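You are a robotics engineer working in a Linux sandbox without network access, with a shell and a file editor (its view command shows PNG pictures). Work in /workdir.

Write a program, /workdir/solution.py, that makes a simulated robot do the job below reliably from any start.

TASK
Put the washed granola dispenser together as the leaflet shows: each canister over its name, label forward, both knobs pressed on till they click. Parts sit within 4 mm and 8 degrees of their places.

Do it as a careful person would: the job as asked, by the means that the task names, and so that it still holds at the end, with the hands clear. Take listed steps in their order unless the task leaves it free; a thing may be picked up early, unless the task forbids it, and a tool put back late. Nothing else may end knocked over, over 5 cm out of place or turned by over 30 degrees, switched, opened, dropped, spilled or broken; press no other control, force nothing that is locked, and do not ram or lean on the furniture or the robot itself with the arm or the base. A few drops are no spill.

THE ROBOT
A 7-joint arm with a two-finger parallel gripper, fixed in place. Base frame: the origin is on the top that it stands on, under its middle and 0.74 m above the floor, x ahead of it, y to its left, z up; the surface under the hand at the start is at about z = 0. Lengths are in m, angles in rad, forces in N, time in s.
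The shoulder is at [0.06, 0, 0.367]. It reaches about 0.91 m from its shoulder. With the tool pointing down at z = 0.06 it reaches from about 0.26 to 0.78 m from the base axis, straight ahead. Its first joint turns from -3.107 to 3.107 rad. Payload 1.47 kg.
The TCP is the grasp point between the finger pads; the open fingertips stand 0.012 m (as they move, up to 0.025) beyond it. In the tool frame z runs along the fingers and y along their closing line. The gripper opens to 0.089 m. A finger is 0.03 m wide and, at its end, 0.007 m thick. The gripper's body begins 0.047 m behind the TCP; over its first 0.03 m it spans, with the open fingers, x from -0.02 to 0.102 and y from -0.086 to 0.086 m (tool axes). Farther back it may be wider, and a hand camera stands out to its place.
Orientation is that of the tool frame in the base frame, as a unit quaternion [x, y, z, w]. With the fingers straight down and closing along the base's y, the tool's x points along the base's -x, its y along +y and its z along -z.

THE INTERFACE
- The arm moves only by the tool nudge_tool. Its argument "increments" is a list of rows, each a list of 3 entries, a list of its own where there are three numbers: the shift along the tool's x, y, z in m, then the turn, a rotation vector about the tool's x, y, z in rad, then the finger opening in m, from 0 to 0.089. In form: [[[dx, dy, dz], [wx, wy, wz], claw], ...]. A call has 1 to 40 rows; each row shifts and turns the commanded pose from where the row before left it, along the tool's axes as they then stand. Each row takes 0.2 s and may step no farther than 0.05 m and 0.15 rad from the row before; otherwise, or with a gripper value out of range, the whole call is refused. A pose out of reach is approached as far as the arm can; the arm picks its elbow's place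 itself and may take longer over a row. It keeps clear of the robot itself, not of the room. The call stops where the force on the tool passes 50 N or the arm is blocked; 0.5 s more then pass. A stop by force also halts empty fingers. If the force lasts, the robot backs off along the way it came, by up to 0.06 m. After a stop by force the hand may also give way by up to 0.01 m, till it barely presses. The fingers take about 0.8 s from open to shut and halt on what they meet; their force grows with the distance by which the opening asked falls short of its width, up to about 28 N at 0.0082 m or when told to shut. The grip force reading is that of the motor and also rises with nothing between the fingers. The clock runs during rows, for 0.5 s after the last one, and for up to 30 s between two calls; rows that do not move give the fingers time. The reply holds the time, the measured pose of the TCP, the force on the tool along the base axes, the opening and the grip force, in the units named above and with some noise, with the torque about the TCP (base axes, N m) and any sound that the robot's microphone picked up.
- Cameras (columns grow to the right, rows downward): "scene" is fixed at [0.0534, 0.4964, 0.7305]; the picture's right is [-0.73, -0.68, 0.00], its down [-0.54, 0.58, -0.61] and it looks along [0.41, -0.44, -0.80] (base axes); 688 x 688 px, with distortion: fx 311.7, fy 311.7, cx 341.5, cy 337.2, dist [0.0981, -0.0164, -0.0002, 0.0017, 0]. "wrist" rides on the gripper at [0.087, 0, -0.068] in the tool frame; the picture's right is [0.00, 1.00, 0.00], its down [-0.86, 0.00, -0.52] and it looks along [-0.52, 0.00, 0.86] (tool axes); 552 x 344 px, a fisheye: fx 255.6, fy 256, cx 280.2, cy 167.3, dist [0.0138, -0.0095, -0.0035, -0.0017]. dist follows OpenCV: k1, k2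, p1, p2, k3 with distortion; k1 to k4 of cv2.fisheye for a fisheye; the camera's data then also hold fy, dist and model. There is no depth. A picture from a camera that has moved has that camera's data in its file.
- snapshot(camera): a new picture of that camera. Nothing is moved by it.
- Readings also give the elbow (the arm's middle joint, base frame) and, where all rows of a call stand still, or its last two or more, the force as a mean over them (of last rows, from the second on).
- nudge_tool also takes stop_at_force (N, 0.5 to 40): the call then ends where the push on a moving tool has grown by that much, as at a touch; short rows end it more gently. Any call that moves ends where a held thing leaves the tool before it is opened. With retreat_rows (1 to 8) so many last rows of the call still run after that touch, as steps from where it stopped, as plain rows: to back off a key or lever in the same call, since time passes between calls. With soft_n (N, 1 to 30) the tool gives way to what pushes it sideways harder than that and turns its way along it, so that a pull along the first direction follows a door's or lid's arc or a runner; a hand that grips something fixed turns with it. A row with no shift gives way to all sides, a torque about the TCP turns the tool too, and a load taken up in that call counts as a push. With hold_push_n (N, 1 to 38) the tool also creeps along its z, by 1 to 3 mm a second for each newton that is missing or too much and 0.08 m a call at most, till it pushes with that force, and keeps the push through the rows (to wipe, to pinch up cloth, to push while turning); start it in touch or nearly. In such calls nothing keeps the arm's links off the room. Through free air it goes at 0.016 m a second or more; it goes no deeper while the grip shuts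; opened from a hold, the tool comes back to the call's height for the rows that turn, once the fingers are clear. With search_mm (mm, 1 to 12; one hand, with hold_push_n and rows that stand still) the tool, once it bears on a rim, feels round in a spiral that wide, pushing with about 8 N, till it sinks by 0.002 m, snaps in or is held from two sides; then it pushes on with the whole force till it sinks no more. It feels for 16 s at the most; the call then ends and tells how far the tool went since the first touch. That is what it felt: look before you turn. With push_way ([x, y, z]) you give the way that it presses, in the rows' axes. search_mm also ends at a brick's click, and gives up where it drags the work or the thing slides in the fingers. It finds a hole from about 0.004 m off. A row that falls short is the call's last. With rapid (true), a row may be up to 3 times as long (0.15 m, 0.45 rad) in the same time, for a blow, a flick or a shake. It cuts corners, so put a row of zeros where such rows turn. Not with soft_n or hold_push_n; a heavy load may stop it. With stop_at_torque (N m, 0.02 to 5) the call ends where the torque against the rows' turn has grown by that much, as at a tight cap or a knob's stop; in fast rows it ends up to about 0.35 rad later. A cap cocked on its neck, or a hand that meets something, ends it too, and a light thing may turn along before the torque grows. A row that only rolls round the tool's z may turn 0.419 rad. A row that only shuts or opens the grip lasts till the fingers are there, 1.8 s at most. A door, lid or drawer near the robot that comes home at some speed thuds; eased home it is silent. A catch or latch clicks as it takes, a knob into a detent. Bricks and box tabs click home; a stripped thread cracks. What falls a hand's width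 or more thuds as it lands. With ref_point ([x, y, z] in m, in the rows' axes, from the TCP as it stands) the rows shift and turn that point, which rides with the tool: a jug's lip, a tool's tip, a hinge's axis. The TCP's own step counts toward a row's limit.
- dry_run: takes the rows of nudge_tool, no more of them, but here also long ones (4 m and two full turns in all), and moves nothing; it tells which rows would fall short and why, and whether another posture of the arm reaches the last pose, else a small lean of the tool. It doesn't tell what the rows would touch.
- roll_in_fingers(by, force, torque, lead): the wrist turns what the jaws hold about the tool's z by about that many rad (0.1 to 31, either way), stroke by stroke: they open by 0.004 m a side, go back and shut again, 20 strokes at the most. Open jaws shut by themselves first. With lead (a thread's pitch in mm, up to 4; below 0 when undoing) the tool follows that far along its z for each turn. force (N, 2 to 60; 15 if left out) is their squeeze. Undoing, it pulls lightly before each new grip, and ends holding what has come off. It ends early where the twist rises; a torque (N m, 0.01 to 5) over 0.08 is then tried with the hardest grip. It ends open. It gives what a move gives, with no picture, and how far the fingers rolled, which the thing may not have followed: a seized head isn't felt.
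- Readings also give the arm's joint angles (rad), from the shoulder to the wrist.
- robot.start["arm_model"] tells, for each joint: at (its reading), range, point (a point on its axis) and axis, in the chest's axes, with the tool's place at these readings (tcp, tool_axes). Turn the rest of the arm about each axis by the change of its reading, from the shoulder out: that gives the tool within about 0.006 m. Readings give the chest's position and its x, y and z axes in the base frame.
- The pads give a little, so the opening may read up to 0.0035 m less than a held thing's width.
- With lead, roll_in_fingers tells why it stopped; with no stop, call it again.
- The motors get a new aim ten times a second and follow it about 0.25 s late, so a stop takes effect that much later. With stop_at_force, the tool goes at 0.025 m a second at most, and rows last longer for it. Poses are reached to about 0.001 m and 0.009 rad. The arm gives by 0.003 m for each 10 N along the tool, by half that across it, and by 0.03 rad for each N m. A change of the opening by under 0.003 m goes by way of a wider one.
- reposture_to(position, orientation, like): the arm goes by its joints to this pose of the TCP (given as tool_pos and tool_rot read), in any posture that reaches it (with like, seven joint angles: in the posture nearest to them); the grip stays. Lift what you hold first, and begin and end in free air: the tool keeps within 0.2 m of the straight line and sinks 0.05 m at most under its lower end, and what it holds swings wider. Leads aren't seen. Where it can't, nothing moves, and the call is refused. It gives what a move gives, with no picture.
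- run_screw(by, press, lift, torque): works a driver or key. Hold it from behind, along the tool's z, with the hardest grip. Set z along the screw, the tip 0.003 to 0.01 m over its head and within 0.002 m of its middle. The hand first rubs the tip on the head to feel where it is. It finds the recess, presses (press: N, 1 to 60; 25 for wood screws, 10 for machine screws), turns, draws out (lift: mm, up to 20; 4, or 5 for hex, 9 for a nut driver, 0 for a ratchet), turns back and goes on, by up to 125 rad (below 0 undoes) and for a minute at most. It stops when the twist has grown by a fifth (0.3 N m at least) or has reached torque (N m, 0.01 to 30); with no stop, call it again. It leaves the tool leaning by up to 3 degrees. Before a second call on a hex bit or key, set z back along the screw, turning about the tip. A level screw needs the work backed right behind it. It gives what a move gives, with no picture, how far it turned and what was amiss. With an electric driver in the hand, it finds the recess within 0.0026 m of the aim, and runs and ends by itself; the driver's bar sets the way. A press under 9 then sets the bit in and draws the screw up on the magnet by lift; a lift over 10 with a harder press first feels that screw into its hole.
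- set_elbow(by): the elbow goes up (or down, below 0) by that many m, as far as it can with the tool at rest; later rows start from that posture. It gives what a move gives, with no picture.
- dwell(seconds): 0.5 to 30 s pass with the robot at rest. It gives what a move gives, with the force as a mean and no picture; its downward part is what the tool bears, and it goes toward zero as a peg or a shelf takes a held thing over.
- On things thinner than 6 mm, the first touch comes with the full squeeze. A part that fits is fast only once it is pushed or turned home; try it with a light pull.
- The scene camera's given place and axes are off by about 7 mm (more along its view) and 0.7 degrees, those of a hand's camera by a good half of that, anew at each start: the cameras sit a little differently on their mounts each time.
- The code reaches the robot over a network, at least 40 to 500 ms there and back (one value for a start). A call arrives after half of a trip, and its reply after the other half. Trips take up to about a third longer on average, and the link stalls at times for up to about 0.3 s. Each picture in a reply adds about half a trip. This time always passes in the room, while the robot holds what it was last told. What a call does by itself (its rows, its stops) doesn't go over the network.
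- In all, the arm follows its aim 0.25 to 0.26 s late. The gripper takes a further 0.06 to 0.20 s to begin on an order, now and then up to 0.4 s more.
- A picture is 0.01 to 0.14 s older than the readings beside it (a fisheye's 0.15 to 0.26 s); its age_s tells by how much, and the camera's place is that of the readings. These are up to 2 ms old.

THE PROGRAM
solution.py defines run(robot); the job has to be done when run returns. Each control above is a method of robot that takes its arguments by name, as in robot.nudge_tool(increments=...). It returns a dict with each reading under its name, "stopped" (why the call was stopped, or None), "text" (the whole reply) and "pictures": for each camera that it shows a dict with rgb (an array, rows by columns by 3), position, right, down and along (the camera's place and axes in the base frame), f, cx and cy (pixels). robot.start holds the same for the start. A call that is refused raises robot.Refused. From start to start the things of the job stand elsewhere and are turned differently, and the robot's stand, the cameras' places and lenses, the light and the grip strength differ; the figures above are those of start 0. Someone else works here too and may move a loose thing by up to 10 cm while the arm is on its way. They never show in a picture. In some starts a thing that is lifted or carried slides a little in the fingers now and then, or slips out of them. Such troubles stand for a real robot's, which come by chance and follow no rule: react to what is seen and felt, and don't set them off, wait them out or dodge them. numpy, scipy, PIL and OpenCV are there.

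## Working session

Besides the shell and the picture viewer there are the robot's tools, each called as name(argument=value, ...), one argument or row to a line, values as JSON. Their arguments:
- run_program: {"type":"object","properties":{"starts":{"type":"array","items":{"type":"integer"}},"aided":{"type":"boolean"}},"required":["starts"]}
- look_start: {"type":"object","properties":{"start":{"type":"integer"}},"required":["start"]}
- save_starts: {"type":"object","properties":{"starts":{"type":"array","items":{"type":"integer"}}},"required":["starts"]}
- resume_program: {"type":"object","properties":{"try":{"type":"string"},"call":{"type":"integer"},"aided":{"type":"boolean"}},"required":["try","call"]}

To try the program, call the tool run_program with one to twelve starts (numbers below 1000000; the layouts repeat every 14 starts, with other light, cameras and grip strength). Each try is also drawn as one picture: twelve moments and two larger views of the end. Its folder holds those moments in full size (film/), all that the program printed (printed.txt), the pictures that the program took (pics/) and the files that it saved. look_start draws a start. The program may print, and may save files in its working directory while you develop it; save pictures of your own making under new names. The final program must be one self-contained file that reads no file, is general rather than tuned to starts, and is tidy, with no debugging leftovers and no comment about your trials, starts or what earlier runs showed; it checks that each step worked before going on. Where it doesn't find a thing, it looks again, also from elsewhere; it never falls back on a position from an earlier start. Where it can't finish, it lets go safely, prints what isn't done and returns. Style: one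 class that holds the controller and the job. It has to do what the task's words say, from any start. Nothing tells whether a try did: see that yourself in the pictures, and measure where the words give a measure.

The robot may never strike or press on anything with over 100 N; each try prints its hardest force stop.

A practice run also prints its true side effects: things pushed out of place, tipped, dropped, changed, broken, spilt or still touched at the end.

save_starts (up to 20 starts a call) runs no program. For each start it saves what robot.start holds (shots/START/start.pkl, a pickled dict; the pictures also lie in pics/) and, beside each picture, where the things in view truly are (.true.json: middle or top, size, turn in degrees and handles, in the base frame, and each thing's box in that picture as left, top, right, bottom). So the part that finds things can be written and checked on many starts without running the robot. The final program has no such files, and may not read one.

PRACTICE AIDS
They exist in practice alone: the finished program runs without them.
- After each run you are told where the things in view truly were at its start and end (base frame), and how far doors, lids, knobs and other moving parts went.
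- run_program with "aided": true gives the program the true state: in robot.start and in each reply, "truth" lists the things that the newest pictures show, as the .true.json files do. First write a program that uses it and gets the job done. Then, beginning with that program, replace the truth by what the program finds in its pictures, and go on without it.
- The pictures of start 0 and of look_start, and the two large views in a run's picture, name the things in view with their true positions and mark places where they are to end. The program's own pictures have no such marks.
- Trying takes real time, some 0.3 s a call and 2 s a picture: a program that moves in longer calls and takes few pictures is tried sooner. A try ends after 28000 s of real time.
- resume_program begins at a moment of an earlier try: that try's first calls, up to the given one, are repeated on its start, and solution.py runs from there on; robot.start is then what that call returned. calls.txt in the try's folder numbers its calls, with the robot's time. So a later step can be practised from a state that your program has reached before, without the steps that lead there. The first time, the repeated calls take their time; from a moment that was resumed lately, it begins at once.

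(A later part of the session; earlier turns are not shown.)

```bash
cd /workdir; cat src/a_geometry.py
```

```text
"""Assembles the granola dispenser: spouts, housings, wheels, knobs, canisters, lids."""
import re
from collections import Counter
from contextlib import contextmanager
from functools import cache
from itertools import product
from types import SimpleNamespace

import cv2
import numpy as np
from scipy.ndimage import gaussian_filter1d
from scipy.optimize import least_squares
from scipy.sparse.csgraph import dijkstra
from scipy.spatial import ConvexHull
from scipy.spatial.transform import Rotation

MM = 0.001
X, Y, Z = np.eye(3)


# ---------------------------------------------------------------- poses (4 x 4 matrices)

def pose(position=(0, 0, 0), turn=(0, 0, 0)):
    """A pose from a position and a rotation vector."""
    matrix = np.eye(4)
    matrix[:3, :3] = Rotation.from_rotvec(np.array(turn, float)).as_matrix()
    matrix[:3, 3] = position
    return matrix


def pose_from_axes(position, x, y, z):
    matrix = np.eye(4)
    matrix[:3] = np.column_stack([x, y, z, position])
    return matrix


def shifted(matrix, shift):
    """The pose (or poses) moved along the base axes."""
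    moved = np.array(matrix)
    moved[..., :3, 3] += shift
    return moved


def inverse(matrix):
    return np.linalg.inv(matrix)


def transform(matrix, points):
    return np.asarray(points) @ matrix[:3, :3].T + matrix[:3, 3]


def transform_each(matrices, points):
    """The same points at each of many poses."""
    return points @ matrices[:, :3, :3].transpose(0, 2, 1) + matrices[:, None, :3, 3]


def turn_of(matrix):
    return Rotation.from_matrix(matrix[..., :3, :3]).as_rotvec()


def yaw_of(matrix):
    return np.arctan2(matrix[1, 0], matrix[0, 0])


def gap_between(first, second):
    """Distance and angle between two poses."""
    change = inverse(first) @ second
    return np.linalg.norm(change[:3, 3]), np.linalg.norm(turn_of(change))


def unit(vectors):
    vectors = np.asarray(vectors, float)
    return vectors / (np.linalg.norm(vectors, axis=-1, keepdims=True) + 1e-12)


def wrapped(angles):
    return (angles + np.pi) % (2 * np.pi) - np.pi


def generators_of(twists):
    """Twists (shift, turn) as 4 x 4 matrices."""
    generators = np.zeros(np.shape(twists)[:-1] + (4, 4))
    generators[..., :3, 3] = twists[..., :3]
    generators[..., :3, :3] = np.cross(np.eye(3), twists[..., None, 3:])
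    return generators


def spins(count):
    return [pose(turn=Z * 2 * np.pi * k / count) for k in range(count)]


def boxes(*limits):
    """Boxes given as (x0, x1, y0, y1, z0, z1) in mm, as low and high corners in m."""
    spans = np.sort(np.array(limits, float).reshape(-1, 3, 2), axis=2)
    return spans.transpose(0, 2, 1) * MM


def box_points(solids, spacing):
    """Points on the faces of boxes."""
    points = []
    for low, high in solids:
        ticks = [np.linspace(a, b, int(np.ceil((b - a) / spacing)) + 1) for a, b in zip(low, high)]
        grid = np.array(list(product(*ticks)))
        points.append(grid[(np.isclose(grid, low) | np.isclose(grid, high)).any(axis=1)])
    return np.concatenate(points)


def distance_to_boxes(points, place, solids):
    """Signed distance from points to the nearest of some boxes that stand at a pose."""
    x, y, z = np.moveaxis((points - place[:3, 3]) @ place[:3, :3], -1, 0)
    nearest = np.full(points.shape[:-1], np.inf)
    for low, high in solids:
        out = [np.abs(along - (a + b) / 2) - (b - a) / 2 for along, a, b in zip((x, y, z), low, high)]
        inside = np.minimum(np.maximum(np.maximum(out[0], out[1]), out[2]), 0)
        nearest = np.minimum(nearest, np.sqrt(sum(np.maximum(side, 0) ** 2 for side in out)) + inside)
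    return nearest


# ---------------------------------------------------------------- the robot's shape

FULL_OPENING = 0.089
PEDESTAL = boxes((-141, 141, -132, 216, 62, 101), (-115, 115, -75, 155, 0, 62), (-160, -60, 120, 220, 0, 1200))
BASE_COLUMN_RADIUS = 0.07


def fingertip_reach(opening):
    """How far the fingertips stand beyond the TCP."""
    return np.interp(opening, [0.02, 0.036, 0.058, 0.07, 0.089], [0.025, 0.0245, 0.0216, 0.0188, 0.0123])


def finger_boxes(opening):
    half, tip = opening / 2 / MM, fingertip_reach(opening) / MM
    return boxes(*[limits for s in (-1, 1) for limits in (
        (-15, 15, s * half, s * (half + 7), tip - 10, tip),
        (-15, 15, s * half, s * (half + 11.5), tip - 45, tip - 10))])


def palm_boxes(opening):
    """The gripper behind its fingers: linkages, body, the box on its back and the camera."""
    half, tip = opening / 2 / MM, fingertip_reach(opening) / MM
    knuckle = np.interp(half, [0, 12, 29, 45], [52, 63, 75, 86])
    return boxes(*[limits for s in (-1, 1) for limits in (
        (-14, 14, s * max(half - 8, 0), s * (half + 24), tip - 62, tip - 45),
        (-9, 9, s * 20, s * knuckle, -85, tip - 60))],
        (-25, 25, -51, 51, -90, -46), (-35, 35, -48, 48, -150, -90), (-58, -30, -18, 18, -120, -78),
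        (72, 106, -15, 15, -100, -62), (35, 75, -8, 8, -128, -90))


@cache
def hand_points(opening):
    """Points that cover the palm, and points that cover the fingers."""
    return box_points(palm_boxes(opening), 0.025), box_points(finger_boxes(opening), 0.015)


# ---------------------------------------------------------------- the parts
# A part's origin is the middle of its foot as it lies on the table, its front is -y.
# A wheel's origin is the middle of its vanes, and its long shaft end points to the front.

CUP_X, CUP_Y, CUP_RIM = 0.072, -0.0018, 0.135
TABLE_HALF_X, TABLE_HALF_Y = 0.65, 0.348
STEPS = ("spout", "housing", "wheel", "knob", "canister", "lid")

HULLS = {
    "pedestal": PEDESTAL,
    "stand": boxes((-145, 145, -74, 74, 0, 14), (-106, -38, -36, 32, 86, 135), (38, 106, -36, 32, 86, 135),
                   (-88, -56, 29, 45, 120, 160), (56, 88, 29, 45, 120, 160),
                   (-100, 100, 32, 53, 104, 123), (-18, 18, 35, 67, 0, 123)),
    "leaflet": boxes((-210, 210, 0, 193, 0, 70), (-210, 210, 35, 180, 70, 140),
                     (-210, 210, 72, 168, 140, 205), (-210, 210, 107, 156, 205, 268)),
    "spout": boxes((-29, 29, -29, 29, 20, 38), (-21, 21, -21, 21, 0, 20)),
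    "housing": boxes((-29, 29, -29, 29, 0, 50)),
    "wheel": boxes((-22, 22, -24, 24, -19.5, 19.5), (-4, 4, -50, 30, -4, 4)),
    "knob": boxes((-17, 17, -17, 17, 0, 21)),
    "canister": boxes((-52, 52, -52, 52, 30, 135), (-36, 36, -36, 36, 0, 30)),
    "lid": boxes((-52, 52, -52, 52, 0, 12), (-12, 12, -12, 12, 12, 31)),
}
SYMMETRY = {"table": 2, "stand": 1, "leaflet": 1,
            "spout": 4, "housing": 2, "wheel": 1, "knob": 24, "canister": 1, "lid": 4}

HULL_POINTS = {kind: box_points(hull, 0.015) for kind, hull in HULLS.items() if kind != "pedestal"}
HULL_CORNERS = {kind: box_points(hull, 2) for kind, hull in HULLS.items()}
OPEN_ROOM = 0.03

# Where each part ends, from the middle of its cup, and the part whose place it follows.
SEATS = {
    "spout": pose((0, 0, 0.0867)),
    "housing": pose((0, 0, 0.125)),
    "wheel": pose((0, 0, 0.15)),
    "knob": pose((0, -0.035, 0.15), X * np.pi / 2),
    "canister": pose((0, 0, 0.164)),
    "lid": pose((0, 0, 0.292)),
}
SUPPORTS = {"wheel": "housing", "knob": "housing", "canister": "housing", "lid": "canister"}
# How much nearer a wheel's shaft is to the tab at the cup's back than its vanes are to the housing's wall.
SHAFT_LEAD = 0.0005
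# How far from its seat a part is measured in the fingers, and from where it feels its way in.
HOVER = {"spout": 0.055, "housing": 0.06, "wheel": 0.075, "knob": 0.055, "canister": 0.06, "lid": 0.05}
ENTRY = {"spout": 0.006, "housing": 0.016, "wheel": 0.05, "knob": 0.021, "canister": 0.016, "lid": 0.013}
# How far short of its seat a part is already guided by it.
LAST_BIT = {"spout": 0.002, "housing": 0.004, "wheel": 0.006, "canister": 0.004, "lid": 0.003}
# The table in front of the stand, which the hand sweeps when it brings a knob.
KNOB_ROOM = boxes((-170, 170, -330, 0, -10, 10))
# How much wider than a part the fingers are when they come to it, and when they leave it on the stand.
SLACK, RELEASE = 0.024, 0.013
# How far to the side a part is tried, in turn, when it meets the rim of its seat.
PROBES = (0.0, 0.0012, -0.0012)
WHEEL_PROBES = (0.0012, -0.0014, 0.0024, -0.0026)


def nearest_twin(kind, place, like):
    """Of the poses that a part's symmetry makes the same, the one most like another pose."""
    return min((place @ spin for spin in spins(SYMMETRY[kind])), key=lambda twin: gap_between(twin, like)[1])


def misfit(kind, place, seat):
    """Distance and angle between a part and its seat; wheels and knobs may stand at any turn."""
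    distance, angle = gap_between(nearest_twin(kind, place, seat), seat)
    axis = {"wheel": 1, "knob": 2}.get(kind)
    return distance, angle if axis is None else np.arccos(np.clip(place[:3, axis] @ seat[:3, axis], -1, 1))


def is_seated(thing, seat):
    distance, angle = misfit(thing.kind, thing.pose, seat)
    return distance < 0.0036 and angle < 0.1


def room_between(first, second):
    """The gap between two things; below 0 if they overlap."""
    return min(distance_to_boxes(transform(a.pose, HULL_POINTS[a.kind]), b.pose, HULLS[b.kind]).min()
               for a, b in ((first, second), (second, first)))


def without(things, *gone):
    return [thing for thing in things if not any(thing is other for other in gone)]


# ---------------------------------------------------------------- grasps

APPROACHES = np.radians(np.arange(-176, 180, 8))
PAD_SHIFTS, PAD_DEPTHS = np.arange(-30, 31, 2) * MM, np.arange(-12, 41) * MM
CAMERA_IN_TOOL = np.array([0.087, 0, -0.068])


def patch(*rectangles):
    """Points that fill rectangles (x0, x1, z0, z1) in mm, in the plane y = 0."""
    return box_points(boxes(*[(x0, x1, 0, 0, z0, z1) for x0, x1, z0, z1 in rectangles]), 0.002)


def inside_pad(distance, enough):
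    """The worth of a point at a distance from the pad's edge: the farther in, the safer the hold."""
    return np.interp(distance, [0, 0.001, enough], [0, 0.35, 1])


def grip_site(kind, heading, centre, width, faces, barred=(), floors=(), cost=0.0, roll=0.0):
    """A place where the fingers can pinch a part, with the worth of each approach, shift and depth.

    Its frame lies at `centre` in the part's, turned by `heading`; the fingers close along its y on
    `faces` and keep out of `barred`. On the stand they stay over `floors` (normal, height). A part
    that is gripped with a `roll` about the frame's x is fitted with that roll undone. In mm and degrees."""
    level = pose(np.array(centre) * MM, Z * np.radians(heading))
    frame = level @ pose(turn=X * np.radians(roll))
    unroll = level @ inverse(frame)
    face, bars = (patch(*spans) - Z * centre[2] * MM if spans else np.zeros((0, 3)) for spans in (faces, barred))
    outline = transform(inverse(frame), box_points(HULLS[kind], 0.006))
    weight = np.exp(-0.5 * (np.linalg.norm(face, axis=1) / 0.016) ** 2)
    z = np.column_stack([np.sin(APPROACHES), 0 * APPROACHES, -np.cos(APPROACHES)])
    x, worth = np.cross(Y, z), []
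    for across, along in zip(x, z):
        aside, behind = zip(*[(np.abs(points @ across - PAD_SHIFTS[:, None]), PAD_DEPTHS[:, None] - points @ along)
                              for points in (face, bars, outline)])
        cover = inside_pad(0.015 - aside[0], 0.01) * weight @ inside_pad(behind[0], 0.018).T
        blocked = (1.0 * (aside[1] < 0.0165) @ (behind[1] > -0.0015).T
                   + 1.0 * (aside[2] < 0.018) @ (behind[2] > 0.036).T + (behind[2] > 0.058).any(axis=1))
        worth.append(cover * (blocked == 0))
    worth = np.array(worth) * (1 - 5 * np.abs(PAD_SHIFTS)[:, None] - 4 * np.maximum(PAD_DEPTHS - 0.018, 0))
    return SimpleNamespace(frame=frame, width=width * MM, x=x, z=z, worth=worth / worth.max(), cost=cost,
                           unroll=unroll, on_rim=len(barred) > 1,
                           floors=[np.array([*normal, -height * MM]) @ unroll for normal, height in floors])


def between(inner, outer, low, high):
    """Two rectangles, one on each side of the middle."""
    return [(-outer, -inner, low, high), (inner, outer, low, high)]


NOT_FOR_FITTING = [(Z, 1000)]
GRIP_SITES = {
    "spout": [grip_site("spout", 0, (0, 0, 33), 58, [(-26, 26, 28.5, 38.4)], floors=[(Z, 23)]),
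              grip_site("spout", 0, (0, 26.6, 33), 4.5, [(-24, 24, 28.5, 38.4)],
                        between(23, 31, 20, 38.4) + [(-31, 31, 20, 25)], [(Z, 23)], cost=2.5)],
    "housing": [grip_site("housing", 90, (0, 0, 33), 58, [(-29, 29, 0, 50)], floors=[(Z, 17)]),
                grip_site("housing", 0, (0, 0, 33), 58, between(8, 29, 0, 50), floors=[(Z, 37)], cost=0.5),
                grip_site("housing", 90, (27.5, 0, 40), 3, [(-26, 26, 0, 50)], between(25, 31, 0, 50), [(Z, 17)], cost=1),
                grip_site("housing", 0, (0, 27.5, 40), 3, between(7, 26, 0, 50), between(25, 31, 0, 50), [(Z, 37)], cost=1.5)],
    "wheel": [grip_site("wheel", 90, (0, -33, 0), 8, [(-16, 7, 0, 0)], [(8, 58, -22, 22)], [(-Y, 33.5), (Z, -18)],
                        cost=abs(roll) / 40, roll=roll) for roll in (0, -18, 18, -34, 34, -50, 50)]
    + [grip_site("wheel", 90, (0, 0, 0), 44, [(-22, 22, 0, 0)], floors=NOT_FOR_FITTING, cost=0.5),
       grip_site("wheel", 0, (0, 0, 13), 48, between(5, 11, 9, 19), [(-4, 4, -4, 4)], NOT_FOR_FITTING, cost=1)],
    "knob": [grip_site("knob", 0, (0, 0, 10), 35, [(0, 0, 2, 18)], floors=[(Z, 2)])],
    "canister": [grip_site("canister", 90 * k, (x, y, 118), 3, [(-42, 42, 70, 135)], between(44, 54, 60, 135))
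                 for k, (x, y) in enumerate(((0, 51), (51, 0), (0, -51), (-51, 0)))]
    + [grip_site("canister", 90 * k, (0, 0, 6), 64, [(-31, 31, 0, 12)], [(-52, 52, 19, 70)], NOT_FOR_FITTING)
       for k in (0, 1)],
    "lid": [grip_site("lid", heading, (0, 0, 21), 23.5, [(0, 0, 12, 29)], [(-75, 75, 0, 12.5)])
            for heading in (0, 22.5, 45, 67.5)],
}


def level_under(place, height=0.0):
    """The plane just over a level surface, in the frame of a part at a pose."""
    return place[2] - (0, 0, 0, height + 0.002)


def grasps_at(site, floors):
    """The best grasp (the tool's pose in the part's frame, cost) for each approach that stays over some planes."""
    worth = site.worth
    for floor in floors:
        normal, offset = (floor @ site.frame)[:3], (floor @ site.frame)[3]
        across, along = (site.x @ normal)[:, None, None], (site.z @ normal)[:, None, None]
        lowest = (offset + across * PAD_SHIFTS[:, None] + along * PAD_DEPTHS - 0.015 * np.abs(across)
                  - 0.045 * np.maximum(along, 0) - abs(normal[1]) * (site.width + SLACK + 0.014) / 2)
        worth = np.where((lowest > -1e-4) & (along < 0.45), worth, 0)
    found = []
    for x, z, values in zip(site.x, site.z, worth):
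        shift, depth = np.unravel_index(values.argmax(), values.shape)
        tcp = x * PAD_SHIFTS[shift] + z * (PAD_DEPTHS[depth] - fingertip_reach(site.width))
        for flip in (1, -1) if values.max() > 0.04 else ():
            found.append((site.frame @ pose_from_axes(tcp, flip * x, flip * Y, z),
                          site.cost + 3 * (1 - values.max()) ** 2))
    return found


def way_out(tools, rise, way, length):
    """For each tool pose, a path that rises a little, goes along a way and, if that is long, up."""
    paths = np.repeat(tools[:, None], 5, axis=1)
    paths[:, 1:, :3, 3] += 0.006 * rise[..., None, :] + length * way[..., None, :] * np.array([[0], [0.5], [1], [1]])
    paths[:, 4, 2, 3] += 2 * max(length - 0.04, 0)
    return paths


def fitting_cost(kind, grasp):
    """How ill a grasp suits the fitting: the hand should stand upright and the camera see the part."""
    lean = np.arccos(np.clip(-grasp[2, 2], -1, 1))
    overhead = unit(transform(grasp, CAMERA_IN_TOOL) - Z * HULLS[kind][..., 2].max() / 2)[2]
    if kind == "knob":
        return 2 * (1 - overhead)
    if kind == "wheel":
        return 2 * (lean - 0.15) ** 2 + (8 if grasp[1, 0] < 0 else 0)
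    return 1.5 * lean ** 2 + 4 * max(0.5 - overhead, 0)


# ---------------------------------------------------------------- the arm's kinematics

def arm_from(start):
    model = start["arm_model"]
    chest = pose_from_axes(start["chest position"], *start["chest axes"])
    points, axes = transform(chest, model["point"]), unit(np.array(model["axis"]) @ chest[:3, :3].T)
    return SimpleNamespace(
        at=np.array(model["at"]), limits=np.array(model["range"]), points=points, axes=axes,
        screws=generators_of(np.hstack([np.cross(points, axes), axes])),
        tool=chest @ pose_from_axes(model["tcp"], *model["tool_axes"]))


def forward(arm, joints):
    """Tool poses, joint points and joint axes for rows of joint angles."""
    angles = (np.atleast_2d(joints) - arm.at)[..., None, None]
    chain = np.eye(4) + np.sin(angles) * arm.screws + (1 - np.cos(angles)) * (arm.screws @ arm.screws)
    for k in range(1, 7):
        chain[:, k] = chain[:, k - 1] @ chain[:, k]
    points, axes = ((chain[..., :3, :3] @ vectors[..., None])[..., 0] for vectors in (arm.points, arm.axes))
    return chain[:, 6] @ arm.tool, points + chain[..., :3, 3], axes


def solve_joints(arm, targets, seeds=None, rounds=30):
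    """Joint angles for tool poses, with the elbow on top, and whether each pose is reached."""
    if seeds is None:
        wrist = targets[:, :3, 3] - 0.25 * targets[:, :3, 2] - arm.points[0]
        seeds = np.tile([0, 0.2, 0, 1.7, 0, 1.2, 0], (len(targets), 1))
        seeds[:, 0] = np.arctan2(wrist[:, 1], wrist[:, 0])
        rest = inverse(forward(arm, seeds)[0]) @ targets
        seeds[:, 6] = np.arctan2(rest[:, 1, 0] - rest[:, 0, 1], rest[:, 0, 0] + rest[:, 1, 1])
    joints = np.array(seeds, float)
    for _ in range(rounds):
        tools, points, axes = forward(arm, joints)
        turn = targets[:, :3, :3] @ tools[:, :3, :3].transpose(0, 2, 1)
        axis = turn[:, [2, 0, 1], [1, 2, 0]] - turn[:, [1, 2, 0], [2, 0, 1]]
        angle = np.arctan2(np.linalg.norm(axis, axis=1), turn.trace(axis1=1, axis2=2) - 1)
        error = np.hstack([targets[:, :3, 3] - tools[:, :3, 3], 0.3 * angle[:, None] * unit(axis)])
        if np.abs(error).max() < 1e-4:
            break
        jacobian = np.concatenate([np.cross(axes, tools[:, None, :3, 3] - points), 0.3 * axes], axis=2)
        jacobian[:, 2] = 0
        normal = jacobian.transpose(0, 2, 1) @ jacobian + 1e-4 * np.eye(6)
        step = (jacobian @ np.linalg.solve(normal, error[..., None]))[..., 0]
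        joints += step * np.minimum(1, 0.3 / (np.abs(step).max(axis=1, keepdims=True) + 1e-9))
        joints[:, 3] = np.maximum(joints[:, 3], 0.45)
    joints[:, 6] = wrapped(joints[:, 6])
    return joints, (np.linalg.norm(error, axis=1) < 0.001) & (joint_room(arm, joints).min(axis=1) > 0.07)


def joint_room(arm, joints):
    return np.minimum(joints - arm.limits[:, 0], arm.limits[:, 1] - joints)


def posture_cost(arm, joints):
    """High near joint limits, with the arm stretched or with the wrist straight."""
    room = joint_room(arm, joints)
    return (4 * (np.maximum(0.5 - room, 0) ** 2).sum(axis=1) + 4 * np.maximum(0.9 - joints[:, 3], 0) ** 2
            + 3 * np.maximum(0.5 - np.abs(joints[:, 5]), 0) ** 2 + 0.1 * joints[:, 4] ** 2)


def arm_spheres(arm, joints):
    """Centres and radii of spheres that cover the arm from the elbow to the flange."""
    tools, points, axes = forward(arm, joints)
    elbow, wrist = points[:, 3], points[:, 5]
    hinge, forearm, bend = axes[:, 3], axes[:, 4], axes[:, 5]
    spheres = [(elbow + side * hinge, 0.062) for side in (-0.09, -0.02, 0.04)]
    spheres += [(wrist - back * forearm + side * hinge, radius)
                for back, side, radius in ((0.3, -0.075, 0.065), (0.25, -0.045, 0.06), (0.2, -0.015, 0.055))]
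    spheres += [(wrist - back * forearm + side * bend, radius) for back, side, radius in (
        (0.15, 0, 0.05), (0.1, -0.008, 0.048), (0.05, -0.018, 0.048), (0, -0.022, 0.048), (0, 0.032, 0.05))]
    spheres += [(tools[:, :3, 3] - back * tools[:, :3, 2], 0.047) for back in (0.265, 0.22, 0.17)]
    centres, radii = zip(*spheres)
    return np.stack(centres, 1), np.array(radii)
```

```bash
cd /workdir; sed -n 1,500p src/c_job.py
```

```text
# ---------------------------------------------------------------- the controller and the job

class Assembler:
    """Finds the stand and the parts, and fits the parts in the leaflet's order.

    A step that goes wrong raises RuntimeError; the job then takes stock and tries again."""

    def __init__(self, robot):
        self.robot = robot
        self.reading = robot.start
        self.arm = arm_from(robot.start)
        self.opening = FULL_OPENING
        self.mount = inverse(self.tool) @ camera_pose(robot.start["pictures"]["wrist"])
        self.mount_error = np.eye(4)
        self.random = np.random.default_rng(0)
        self.unexplored_height = HULLS["leaflet"][..., 2].max()
        self.table = self.stand = self.held = None
        self.things = []
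        self.fitted = {}
        self.red_side = None
        self.clicked = False
        self.lost_at = []
        self.mirages = []
        self.vain_searches = 0
        self.tried_grasps = []
        self.unchecked = []

    # ---- moving

    @property
    def tool(self):
        return pose(self.reading["tool_pos"], Rotation.from_quat(self.reading["tool_rot"]).as_rotvec())

    @property
    def joints(self):
        return np.array(self.reading["joint angles"])

    def heed(self, reading):
        """Keeps a reply, and checks that a held part is still there. False if the call was stopped."""
        self.reading = reading
        self.clicked |= bool(re.search(r"heard:.*(snap|click)", reading["text"]))
        if self.held and "left the tool" in str(reading["stopped"]):
            self.reading = self.robot.nudge_tool(increments=[[[0, 0, 0], [0, 0, 0], 0]] * 3)
        if self.held and self.reading["opening"] < 0.4 * self.held.site.width:
            lost, self.held = self.held, None
            self.forget(lost, self.tool)
            raise RuntimeError(f"the {lost.kind} slipped out of the fingers")
        return not reading["stopped"]

    def send(self, rows, **options):
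        return all(self.heed(self.robot.nudge_tool(increments=rows[first:first + 40], **options))
                   for first in range(0, len(rows), 40))

    def move(self, target, step=0.02, touch=None, share=1.0):
        """Goes straight to a pose, or a share of the way; with `touch` (N) it ends at a contact. False if stopped."""
        start = self.tool
        shift, turn = share * (target - start)[:3, 3], share * turn_of(inverse(start) @ target)
        count = int(max(np.linalg.norm(shift) / step, np.linalg.norm(turn) / min(0.12, 8 * step))) + 1
        rows = []
        for k in range(count):
            axes = (start @ pose(turn=turn * k / count))[:3, :3]
            rows.append([(shift @ axes / count).tolist(), (turn / count).tolist(), self.opening])
        return self.send(rows, **({"stop_at_force": touch} if touch else {}))

    def feel_way(self, target, step=0.004):
        """Goes to a pose where things are close; False if something is in the way."""
        return self.move(target, step, touch=4) or self.move(target, 0.001, touch=4)

    def settle(self, target):
        """Takes out the error left after a move, in shares, since part of it is only the arm's wobble."""
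        for share in (0.6, 0.35):
            self.move(target, 0.004, share=share)

    def grip(self, opening):
        self.opening = float(np.clip(opening, 0, FULL_OPENING))
        self.send([[[0, 0, 0], [0, 0, 0], self.opening]] * 3)

    def travel(self, route, target):
        """Goes through postures to a pose: by the joints in the open, and feeling its way where things are close."""
        if route is None:
            raise RuntimeError("there is no clear way")
        legs = list(zip(route, route[1:]))
        while legs:
            path = np.linspace(*legs.pop(0), 9)
            tools, room = self.room_along(path)
            places, tight = tools[:, :3, 3], room.min() < 0.012
            if (np.linalg.norm(places[4] - (places[0] + places[8]) / 2) > (0.002 if tight else 0.035)
                    or tight and np.linalg.norm(places[8] - places[0]) > 0.05):
                legs = [(path[0], path[4]), (path[4], path[8])] + legs
                continue
            tool = tools[-1] if legs else target
            try:
                arrived = self.feel_way(tool) if tight else self.heed(self.robot.reposture_to(
                    position=tool[:3, 3].tolist(), like=path[-1].tolist(),
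                    orientation=Rotation.from_matrix(tool[:3, :3]).as_quat().tolist()))
            except self.robot.Refused:
                arrived = all(self.move(step) for step in (*tools[2:-1:2], tool))
            if not arrived or gap_between(self.tool, tool)[0] > 0.015:
                raise RuntimeError("the arm was stopped on its way")

    # ---- planning

    def nearness(self, points, reach, spared=(), absent=()):
        """For rows of points, how far each point is from the nearest thing, if that is within `reach`.

        With any things `spared`, these and the table may be touched; those `absent` are not there."""
        x, y, z = np.ascontiguousarray(points.transpose(2, 0, 1))
        column = np.hypot(x - self.arm.points[0, 0], y - self.arm.points[0, 1]) - BASE_COLUMN_RADIUS
        distance = np.minimum(np.maximum(column, np.abs(z - 0.27) - 0.17), z - self.unexplored_height + 0.02 * bool(spared))
        if self.table:
            distance = np.minimum(distance, TABLE_HALF_Y - (points - self.table.pose[:3, 3]) @ self.table.pose[:3, 1])
        low, high = (np.array([end(along, axis=1) for along in (x, y, z)]).T for end in (np.min, np.max))
        for thing in without(self.obstacles(), *spared, *absent):
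            corners = transform(thing.pose, HULL_CORNERS[thing.kind])
            near = ((low < corners.max(axis=0) + reach) & (high > corners.min(axis=0) - reach)).all(axis=1)
            if near.any():
                distance[near] = np.minimum(distance[near], distance_to_boxes(points[near], thing.pose, HULLS[thing.kind]))
        return distance

    def clearance(self, joints, tools, opening, load=None, load_margin=0.003, spare_fingers=(), spare_load=(), absent=()):
        """For each posture, the room beyond the least allowed around the arm, the hand and a load.

        `load` is (kind, pose or poses in the tool's frame). The fingers and the load may touch what they spare."""
        centres, radii = arm_spheres(self.arm, joints)
        palm, fingers = (transform_each(tools, points) for points in hand_points(round(opening, 3)))
        bodies = [(centres, radii + 0.008, ()), (palm, 0.006, ()), (fingers, 0.001, spare_fingers)]
        if load:
            bodies.append((transform_each(tools @ load[1], HULL_POINTS[load[0]]), load_margin, spare_load))
        rooms = [(self.nearness(points, np.max(margin) + OPEN_ROOM, spared, absent) - margin).min(axis=1)
                 for points, margin, spared in bodies]
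        return np.minimum(np.min(rooms, axis=0), OPEN_ROOM)

    def room_along(self, joints):
        """The tool's poses at some postures, and the room around the robot and what it holds."""
        tools, load = forward(self.arm, joints)[0], self.held and (self.held.kind, self.held.in_hand)
        return tools, self.clearance(joints, tools, max(self.opening, self.reading["opening"]), load)

    def climb_out(self, posture):
        """Postures that lead step by step from a tight place up into the open."""
        steps = [posture]
        for size in np.geomspace(0.03, 0.12, 12):
            tries = steps[-1] + size * self.random.normal(size=(80, 7)) * (0.5, 0.5, 0, 0.7, 1, 1, 1)
            tools, room = self.room_along(tries)
            merit = room + 0.4 * tools[:, 2, 3] - 0.003 * posture_cost(self.arm, tries)
            steps.append(tries[(merit - (joint_room(self.arm, tries).min(axis=1) < 0.07)).argmax()])
        return steps[1:]

    def fall_risk(self, tools):
        """The cost for each metre of carrying a part at some poses: it should stay low and well over the table."""
        if not self.held:
            return np.zeros(len(tools))
        places = (tools @ self.held.in_hand)[:, :3, 3]
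        return np.maximum(places[:, 2] - 0.05, 0.01) * np.interp(self.table_margin(places), [-0.03, 0.03, 0.25], [240, 36, 12])

    def waypoints(self, pair):
        """Postures in the open through which a way between a pair of postures may lead."""
        ends, shares = forward(self.arm, pair)[0], np.clip(self.random.uniform(-0.3, 1.3, (400, 1)), 0, 1)
        blends = pair[0] + shares * (pair[1] - pair[0])
        steps = [Z * 0.04, Z * 0.1, Z * 0.2, Z * 0.3]
        lifted = [shifted(end, step) for end in ends for step in (*steps, -0.06 * end[:3, 2], -0.12 * end[:3, 2])]
        level = forward(self.arm, blends[:80 if self.held else 0])[0]
        level[:, :2, 3] += self.random.normal(size=(len(level), 2)) * 0.08
        level[:, 2, 3] = self.random.uniform(ends[:, 2, 3].min(), ends[:, 2, 3].max() + 0.05, len(level))
        near, reached = solve_joints(self.arm, np.array([*lifted, *level]),
                                     np.vstack([np.repeat(pair, len(lifted) // 2, axis=0), blends[:len(level)]]))
        high = [(turn, shoulder, 0, elbow, 0, elbow - shoulder, roll) for turn in np.linspace(*pair[:, 0], 3)
                for roll in pair[:, 6] for shoulder, elbow in ((-0.5, 1.9), (-0.1, 1.5))]
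        scatter = self.random.normal(size=(400, 7)) * (0.3, 0.35, 0, 0.3, 0.3, 0.4, 0.2) - (0, 0.35, 0, 0.1, 0, 0, 0)
        nodes = np.vstack([near[reached], high, blends + scatter])
        tools, room = self.room_along(nodes)
        usable = ((room > 0.015) & (joint_room(self.arm, nodes).min(axis=1) > 0.1) & (nodes[:, 3] > 0.4)
                  & (nodes[:, 3] < max(*pair[:, 3], 2.3)) & (tools[:, 2, 2] < ends[:, 2, 2].max() + 0.3))
        return nodes[usable][:120 + len(level) // 2]

    def route_to(self, goal):
        """Postures that lead to the posture `goal`: a short way with room to spare, or None."""
        def penalty(first, second):
            path = np.linspace(first, second, int(np.abs(second - first).max() / 0.04) + 3)
            for postures in (path[3::6], path)[len(path) < 12:]:
                tools, room = self.room_along(postures)
                from_ends = np.linalg.norm(tools[:, None, :3, 3] - ends[:, :3, 3], axis=2)
                wanted = np.minimum((end_room - 0.004 + 0.2 * from_ends).min(axis=1), OPEN_ROOM)
                if (room < np.minimum(wanted - 0.1 * from_ends.min(axis=1), 0.008)).any():
                    return np.inf
            length = np.linalg.norm(np.diff(tools[:, :3, 3], axis=0), axis=1).sum()
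            return 150 * max((wanted - room).max(), 0) + length * self.fall_risk(tools).mean()

        pair = np.array([self.joints, goal])
        ends, end_room = self.room_along(pair)
        if penalty(*pair) < 0.4:
            return list(pair)
        nodes = np.vstack([pair, *[self.climb_out(end) for end in pair[end_room < 0.02]], self.waypoints(pair)])
        tools = forward(self.arm, nodes)[0]
        efforts = 0.4 + np.linalg.norm((nodes[:, None] - nodes) * (1, 1.5, 1, 1, 0.5, 0.5, 0.2), axis=2)
        places, risks = tools[:, :3, 3], self.fall_risk(tools)
        lengths = efforts + np.linalg.norm(places[:, None] - places, axis=2) * (risks[:, None] + risks) / 2
        checked, failures = np.zeros(lengths.shape, bool), np.zeros(len(nodes))
        for _ in range(1500):
            before, order = dijkstra(lengths, indices=1, return_predecessors=True)[1], [0]
            if before[0] < 0:
                break
            while order[-1] != 1:
                order.append(before[order[-1]])
            open_legs = [(a, b) for a, b in zip(order, order[1:]) if not checked[a, b]]
            if not open_legs:
                return list(nodes[order])
            a, b = max(open_legs, key=lambda leg: failures[list(leg)].sum())
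            lengths[a, b] = lengths[b, a] = efforts[a, b] + penalty(nodes[a], nodes[b])
            checked[a, b] = checked[b, a] = True
            failures[[a, b]] += np.isinf(lengths[a, b])
        return None

    def rate_paths(self, paths, opening, load=None, **spared):
        """Costs of short tool paths (candidates x points x 4 x 4) and the postures at their ends.

        Each begins at the work and leads away from it; the load counts from its second point on."""
        joints, good = solve_joints(self.arm, paths[:, 0])
        cost, room = np.zeros(len(paths)), np.full(len(paths), np.inf)
        for k in range(paths.shape[1]):
            if k and good.any():
                onward, reached = solve_joints(self.arm, paths[good, k], joints[good], rounds=10)
                reached &= np.abs(onward - joints[good]).max(axis=1) < 0.7
                joints[good] = onward
                good[good] = reached
            if not good.any():
                break
            carried = (load[0], np.broadcast_to(load[1], (len(paths), 4, 4))[good]) if load and k else None
            cost = np.maximum(cost, posture_cost(self.arm, joints))
            room[good] = np.minimum(room[good], self.clearance(joints[good], paths[good, k], opening, carried, **spared))
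            good &= room > 0
        return np.where(good, cost + 1.5 * np.clip(1 - room / 0.012, 0, 1) ** 2, np.inf), joints

    def plan_look(self, point, distance, slants, avoid):
        """The easiest pose and posture in which the hand camera faces a point, away from other viewpoints."""
        cameras, cost = [], []
        for slant in slants:
            for bearing, roll in product(spins(8 if slant else 1), spins(8)):
                turn = bearing @ pose(turn=X * (np.pi + slant)) @ roll
                cameras.append(shifted(turn, point - distance * turn[:3, 2]))
                cost.append(3 * abs(slant - slants[0]))
        cameras = np.array(cameras)
        tools = cameras @ inverse(self.mount)
        rated, joints = self.rate_paths(tools[:, None], self.opening)
        cost = (cost + rated + 0.25 * np.abs(joints - self.joints).sum(axis=1) + 2 * (1 + tools[:, 2, 2])
                + 3 * (self.clearance(joints, tools, self.opening) < OPEN_ROOM) + 3 * np.maximum(np.abs(joints[:, 0]) - 1.4, 0))
        for view in avoid:
            apart = np.linalg.norm(cameras[:, :3, 3] - view.camera[:3, 3], axis=1)
            cost += 8 * np.maximum(1 - apart / (0.6 * distance), 0)
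        for thing in self.obstacles() if avoid else ():
            cost += 6 * hidden(cameras[:, :3, 3], point, thing.pose, box_solids(HULLS[thing.kind]))
        best = cost.argmin()
        return SimpleNamespace(cost=cost[best], tool=tools[best], joints=joints[best])

    def rate_table_work(self, thing, tools, in_hand, site):
        """For tool poses that take a part or set it down: the cost and the best ways out, empty and loaded."""
        closing, back = tools[:, :3, 1], -tools[:, :3, 2]
        up = unit(Z - closing * closing[:, 2:])
        level = unit(back - up * (back * up).sum(axis=1, keepdims=True))
        outward = unit((tools[:, :3, 3] - self.arm.points[0]) * (1, 1, 0))
        spared = dict(spare_fingers=[thing], spare_load=[thing], absent=[thing] if thing is self.held else [])
        if thing is not self.held:
            spared["spare_load"] += [self.stand, *self.fitted.values()] if self.on_stand(thing) else []
            room = self.nearness(transform_each(thing.pose[None], HULL_POINTS[thing.kind]), OPEN_ROOM, spared["spare_load"])
            spared["load_margin"] = min(room.min() - 0.004, 0.003)
        opening, in_hand = min(site.width + SLACK, FULL_OPENING), np.broadcast_to(in_hand, tools.shape)
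        plans = [SimpleNamespace(cost=cost) for cost in self.rate_paths(tools[:, None], opening, **spared)[0]]
        for name, rise, ways in (("empty", up, [up, back] if site.on_rim else [up, back, level]),
                                 ("loaded", Z, [Z, back, level, outward])):
            best = [SimpleNamespace(cost=np.inf, joints=self.joints) for _ in tools]
            for length, (way, extra) in product((0.06, 0.04), zip(ways, (0, 0.05, 0.6, 0.6))):
                extra += length < 0.06
                live = np.flatnonzero([np.isfinite(plan.cost) and found.cost > plan.cost + extra + 0.4
                                       for plan, found in zip(plans, best)])
                if len(live):
                    load = (thing.kind, in_hand[live]) if name == "loaded" else None
                    paths = way_out(tools, rise, way, length)[live]
                    costs, postures = self.rate_paths(paths, site.width if load else opening, load, **spared)
                    for k, cost, path, joints in zip(live, costs + extra, paths, postures):
                        if cost < best[k].cost:
                            best[k] = SimpleNamespace(cost=cost, path=path, joints=joints)
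            for plan, found in zip(plans, best):
                plan.cost = max(plan.cost, found.cost)
                setattr(plan, name, found)
        return plans

    def plan_grasp(self, thing, floors_at, grasp_cost, onward_cost):
        """The cheapest way to take a part, counting what is to be done with it; None if there is none."""
        best, height = SimpleNamespace(cost=np.inf), self.level_at(thing)
        for site in GRIP_SITES[thing.kind]:
            options = [(cost + grasp_cost(site.unroll @ grasp), place @ grasp, inverse(grasp))
                       for place in thing.pose @ np.array(spins(SYMMETRY[thing.kind]))
                       for grasp, cost in grasps_at(site, [*floors_at(site), level_under(place, height)])]
            options, onward = sorted(options, key=lambda option: option[0]), {}
            while options and options[0][0] < best.cost:
                (costs, tools, in_hands), options = map(np.array, zip(*options[:60])), options[60:]
                plans = self.rate_table_work(thing, tools, in_hands, site)
                for plan, cost, tool, in_hand in zip(plans, costs, tools, in_hands):
                    plan.cost += cost + sum(np.abs((tool - tried) * (1, 1, 1, 20)).max() < 0.3 for tried in self.tried_grasps)
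                    plan.site, plan.in_hand = site, in_hand
                for plan in sorted(plans, key=lambda plan: plan.cost):
                    if plan.cost < best.cost:
                        key = plan.in_hand.tobytes()
                        if key not in onward:
                            onward[key] = onward_cost(plan.in_hand, site)
                        plan.cost += onward[key]
                        best = min(best, plan, key=lambda plan: plan.cost)
        return best if np.isfinite(best.cost) else None

    def plan_fit(self, kind, side, in_hand, site, absent=()):
        """The best way to bring a held part to its seat: its cost, the symmetry used, the hover pose."""
        seat, turns = self.seat(kind, side), np.array(spins(SYMMETRY[kind])) @ site.unroll
        tools = seat @ turns @ inverse(in_hand)
        first = self.release_height(kind, tools[0], site.width) + 0.002
        paths = np.stack([shifted(tools, seat[:3, 2] * (first + d)) for d in (0, 0.03, HOVER[kind])], axis=1)
        stack = [self.stand] + [part for (_, at), part in self.fitted.items() if at == side]
        inside = [self.fitted["housing", side]] if kind == "wheel" else []
        cost, joints = self.rate_paths(paths, site.width + RELEASE, (kind, in_hand),
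                                       spare_fingers=inside, spare_load=stack, absent=absent)
        if kind == "knob":
            cost += 2 * np.abs(tools[:, 2, 1]) + (1 + tools[:, 2, 2])
        best = cost.argmin()
        return SimpleNamespace(cost=cost[best], spin=turns[best], hover=paths[best, -1], joints=joints[best])

    def plan_take_and_fit(self, thing, side):
        return self.plan_grasp(thing, lambda site: site.floors, lambda grasp: fitting_cost(thing.kind, grasp),
                               lambda in_hand, site: self.plan_fit(thing.kind, side, in_hand, site, [thing]).cost)

    def free_spots(self, thing):
        """A few places on the table, with their costs, where a part has room and is easy to take again."""
        cells = table_grid(self.table.pose, TABLE_HALF_X, TABLE_HALF_Y, 0.02)
        size = np.linalg.norm(HULL_POINTS[thing.kind][:, :2], axis=1).max()
        room = np.minimum(self.table_margin(cells), distance_to_boxes(cells + Z * 0.07, np.eye(4), PEDESTAL)) - 0.03
        for other in without(self.things, thing):
            tall = any(transform(part.pose, HULL_CORNERS[part.kind])[:, 2].max() > 0.07 for part in (thing, other))
            room = np.minimum(room, distance_to_boxes(cells + Z * 0.03, other.pose, HULLS[other.kind]) - 0.03 * tall)
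        if thing.kind == "canister" and any(kind == "knob" for kind, _ in self.open_places()):
            room = np.minimum(room, distance_to_boxes(cells, self.stand.pose, KNOB_ROOM))
        radius = np.linalg.norm(cells, axis=1)
        cost = (3 * np.clip(1 - (room - size) / 0.06, 0, 2) ** 2 + 15 * np.maximum(np.abs(radius - 0.48) - 0.1, 0)
                + 2 * np.linalg.norm(cells - thing.pose[:3, 3], axis=1))
        cost[(room < 0.6 * size) | (np.linalg.norm((cells - thing.pose[:3, 3])[:, :2], axis=1) < 0.04 * thing.moves)] = np.inf
        spots = []
        while len(spots) < 5 and np.isfinite(cost.min()):
            spot = cells[cost.argmin()]
            free = not any(self.blocks(new_thing(thing.kind, pose(spot, Z * yaw)), *wanted)
                           for wanted in thing.hinders for yaw in (0, np.pi / 4))
            spots += [(spot, cost.min())] * free
            cost[np.linalg.norm(cells - spot, axis=1) < (0.07 if free else 0.03)] = np.inf
        return spots

    def plan_put(self, thing, rest, in_hand, site, spots):
        """The best way to set a held part down so that it lies like `rest`."""
        if not spots:
            return SimpleNamespace(cost=np.inf)
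        places = np.array([shifted(spin @ rest, spot) for spot, _ in spots for spin in spins(12)])
        plans = self.rate_table_work(thing, places @ inverse(in_hand), in_hand, site)
        for plan, place, extra in zip(plans, places, np.repeat([extra for _, extra in spots], 12)):
            plan.cost += extra + 0.1 * np.abs(plan.loaded.joints - self.joints).sum()
            plan.cost += 1 - place[:3, 1] @ self.stand.pose[:3, 1] if thing.kind == "wheel" else 0
            plan.cost += place[:2, 2] @ unit(place[:2, 3]) + np.linalg.norm(place[:2, 2])
            plan.place = place
        return min(plans, key=lambda plan: plan.cost)

    def plan_move(self, thing):
        """A way to take a part so that it can be set down in the open, as upright as can be."""
        spots = self.free_spots(thing)
        for rest, _ in SET_DOWNS[thing.kind]:
            if rest[2, 2] > min(thing.pose[2, 2] + (0.3 if thing.moves else -0.5), 0.99):
                plan = self.plan_grasp(thing, lambda site: [level_under(rest)], lambda grasp: 1 + (rest @ grasp)[2, 2],
                                       lambda in_hand, site: self.plan_put(thing, rest, in_hand, site, spots).cost)
                if plan:
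                    return plan
        return None

    # ---- what is known

    @contextmanager
    def supposing(self, things):
        """For planning: as if only these things were there."""
        known, self.things = self.things, things
        try:
            yield
        finally:
            self.things = known

    def obstacles(self):
        return [new_thing("pedestal", np.eye(4))] + without(self.things, self.held)

    def loose(self):
        return [thing for thing in without(self.things, *self.fitted.values()) if thing.kind in STEPS]

    def missing(self):
        return [kind for kind in STEPS if sum(thing.kind == kind for thing in self.things) < 2]

    def add(self, thing, views):
        if thing.kind == "canister":
            thing.redness = redness(views, transform(thing.pose, MODELS["canister"].colour[1] * MM), self.things)
        self.things.append(thing)

    def forget(self, thing, last_place):
        self.things = without(self.things, thing)
        self.lost_at.append(last_place[:3, 3] * (1, 1, 0))

    def unfit(self, thing):
        self.fitted = {place: part for place, part in self.fitted.items() if part is not thing}

    def table_margin(self, points):
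        """How far inside the table's edge points lie."""
        return ((TABLE_HALF_X, TABLE_HALF_Y) - np.abs(transform(inverse(self.table.pose), points)[:, :2])).min(axis=1)

    def on_stand(self, thing):
        return transform(thing.pose, HULL_POINTS[thing.kind])[:, 2].min() > 0.07

    def level_at(self, thing):
        """The height of what the fingers would meet beside a part."""
        lowest = transform(thing.pose, MODELS[thing.kind].corners)[:, 2].min()
        return CUP_RIM if self.on_stand(thing) else max(lowest, 0.0)

    def seat(self, kind, side):
        """Where a part is to end; its z points back along the way in."""
        cup, support = self.stand.pose @ pose((side * CUP_X, CUP_Y, 0)), self.fitted.get((SUPPORTS.get(kind), side))
        seat = (support.pose @ inverse(SEATS[support.kind]) if support else cup) @ SEATS[kind]
        if kind == "wheel":
            behind = (seat - cup)[:3, 3] @ cup[:3, 1]
            return shifted(seat, -cup[:3, 1] * max(behind + SHAFT_LEAD, 0) / 2)
        return seat

    @staticmethod
    def release_height(kind, tool, width):
        """How far over its seat a part is let go: the fingers on a spout or a wheel end at the cup's rim."""
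        if kind not in ("spout", "wheel"):
            return 0.0
        return max(CUP_RIM + 0.001 - transform(tool, box_points(finger_boxes(width), 0.05))[:, 2].min(), 0.0)

    # ---- looking

    def look(self):
        self.heed(self.robot.dwell(seconds=0.5))
        picture = self.robot.snapshot(camera="wrist")["pictures"]["wrist"]
        return make_view(picture, self.tool, self.reading["opening"], self.mount_error)

    def look_at(self, point, distance, slants=(0, 0.3, 0.6), avoid=()):
        """A list with a new picture of a point, or an empty one if the camera can't get there."""
        plan = self.plan_look(point, distance, slants, avoid)
        route = self.route_to(plan.joints) if np.isfinite(plan.cost) else None
        if route is None:
            return []
        self.travel(route, plan.tool)
        return [self.look()]

    def find_stand(self):
        """Looks all round from high up till the stand is seen, and gives the pictures."""
        cells = table_grid(np.eye(4), 0.85, 0.85, 0.008)
        cells = cells[np.abs(np.linalg.norm(cells, axis=1) - 0.55) < 0.3]
        start, views, guesses = self.tool[:3, 3] * (1, 1, 0), [], []
        radius = min(0.85 * np.linalg.norm(start), 0.4)
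        self.move(shifted(self.tool, Z * max(0.36 - self.tool[2, 3], 0)), touch=6)
        for swing in (0, -0.5, 0.5):
            outward = transform(pose(turn=Z * swing), unit(start))
            self.move(shifted(self.tool, radius * outward + Z * 0.41 - self.tool[:3, 3]), touch=6)
            for angle in np.array([3, 1, -1, -3]) * np.copysign(np.pi / 4, self.joints[6]):
                if not self.move(self.tool @ pose(turn=Z * (angle - self.joints[6])), touch=6):
                    self.move(shifted(self.tool, -0.04 * outward), touch=6)
                views.append(self.look())
                guesses += find(views[-1:], "stand", cells, 0.008, [], tries=2)
            stand = max(guesses, key=lambda guess: guess.score * min(guess.seen, 1000), default=None)
            if stand and likeness(stand) > 0.7:
                self.mount_error = calibrate(views, stand, [])
                self.stand = fit_on_table(views, "stand", stand.pose, 0.003, [])
                self.things = [self.stand]
                return views
        raise RuntimeError("the stand is nowhere to be seen")

    def find_furniture(self, views):
        """Finds the table, whose far edge meets the wall, and the leaflet on it."""
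        yaws = (yaw_of(self.stand.pose) - 0.3, yaw_of(self.stand.pose) + 0.3)
        guess = find(views, "table", table_grid(self.stand.pose, 0.04, 0.2, 0.004), 0.006, self.things, yaws=yaws)[0]
        guesses = [new_thing("table", guess.pose @ pose(X * shift)) for shift in np.arange(-0.2, 0.21, 0.025)]
        for guess in guesses:
            refine(views, [guess], [on_table(guess.pose, 0.005, 0.005)], self.things, reaches=(4, 3, 2))
        self.table = max(guesses, key=likeness)
        cells = table_grid(self.table.pose, TABLE_HALF_X, TABLE_HALF_Y, 0.008)
        leaflets = find(views, "leaflet", cells, 0.008, [self.stand], yaws=yaws, tries=3)
        self.things = [self.stand] + [leaflet for leaflet in leaflets[:1] if likeness(leaflet) > 0.6]

    def sweep_table(self, again, seen):
        """Pictures that cover the table; with `again` from closer by and aslant, away from those `seen`."""
        places = ([(x, y) for x in (-0.45, -0.15, 0.15, 0.45) for y in (-0.2, 0.15)] if again
                  else [(0, -0.19), (-0.3, -0.17), (-0.3, 0.07), (0, 0.09), (0.3, 0.07), (0.3, -0.17)])
        views = []
        jitter = self.random.uniform(-0.04, 0.04, (len(places), 2)) * (again or bool(self.lost_at))
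        for point in self.lost_at + [transform(self.table.pose, (x, y, 0)) for x, y in places + jitter]:
            radius = np.linalg.norm(point)
            point = point * np.clip(radius, 0.2 if again else 0.33, 0.8 if again else 0.75) / radius
            views += self.look_at(point, 0.36, (0.6, 0.3, 0.9), seen + views) if again else self.look_at(point, 0.45)
        return views

    def free_cells(self, kind, cells, others):
```

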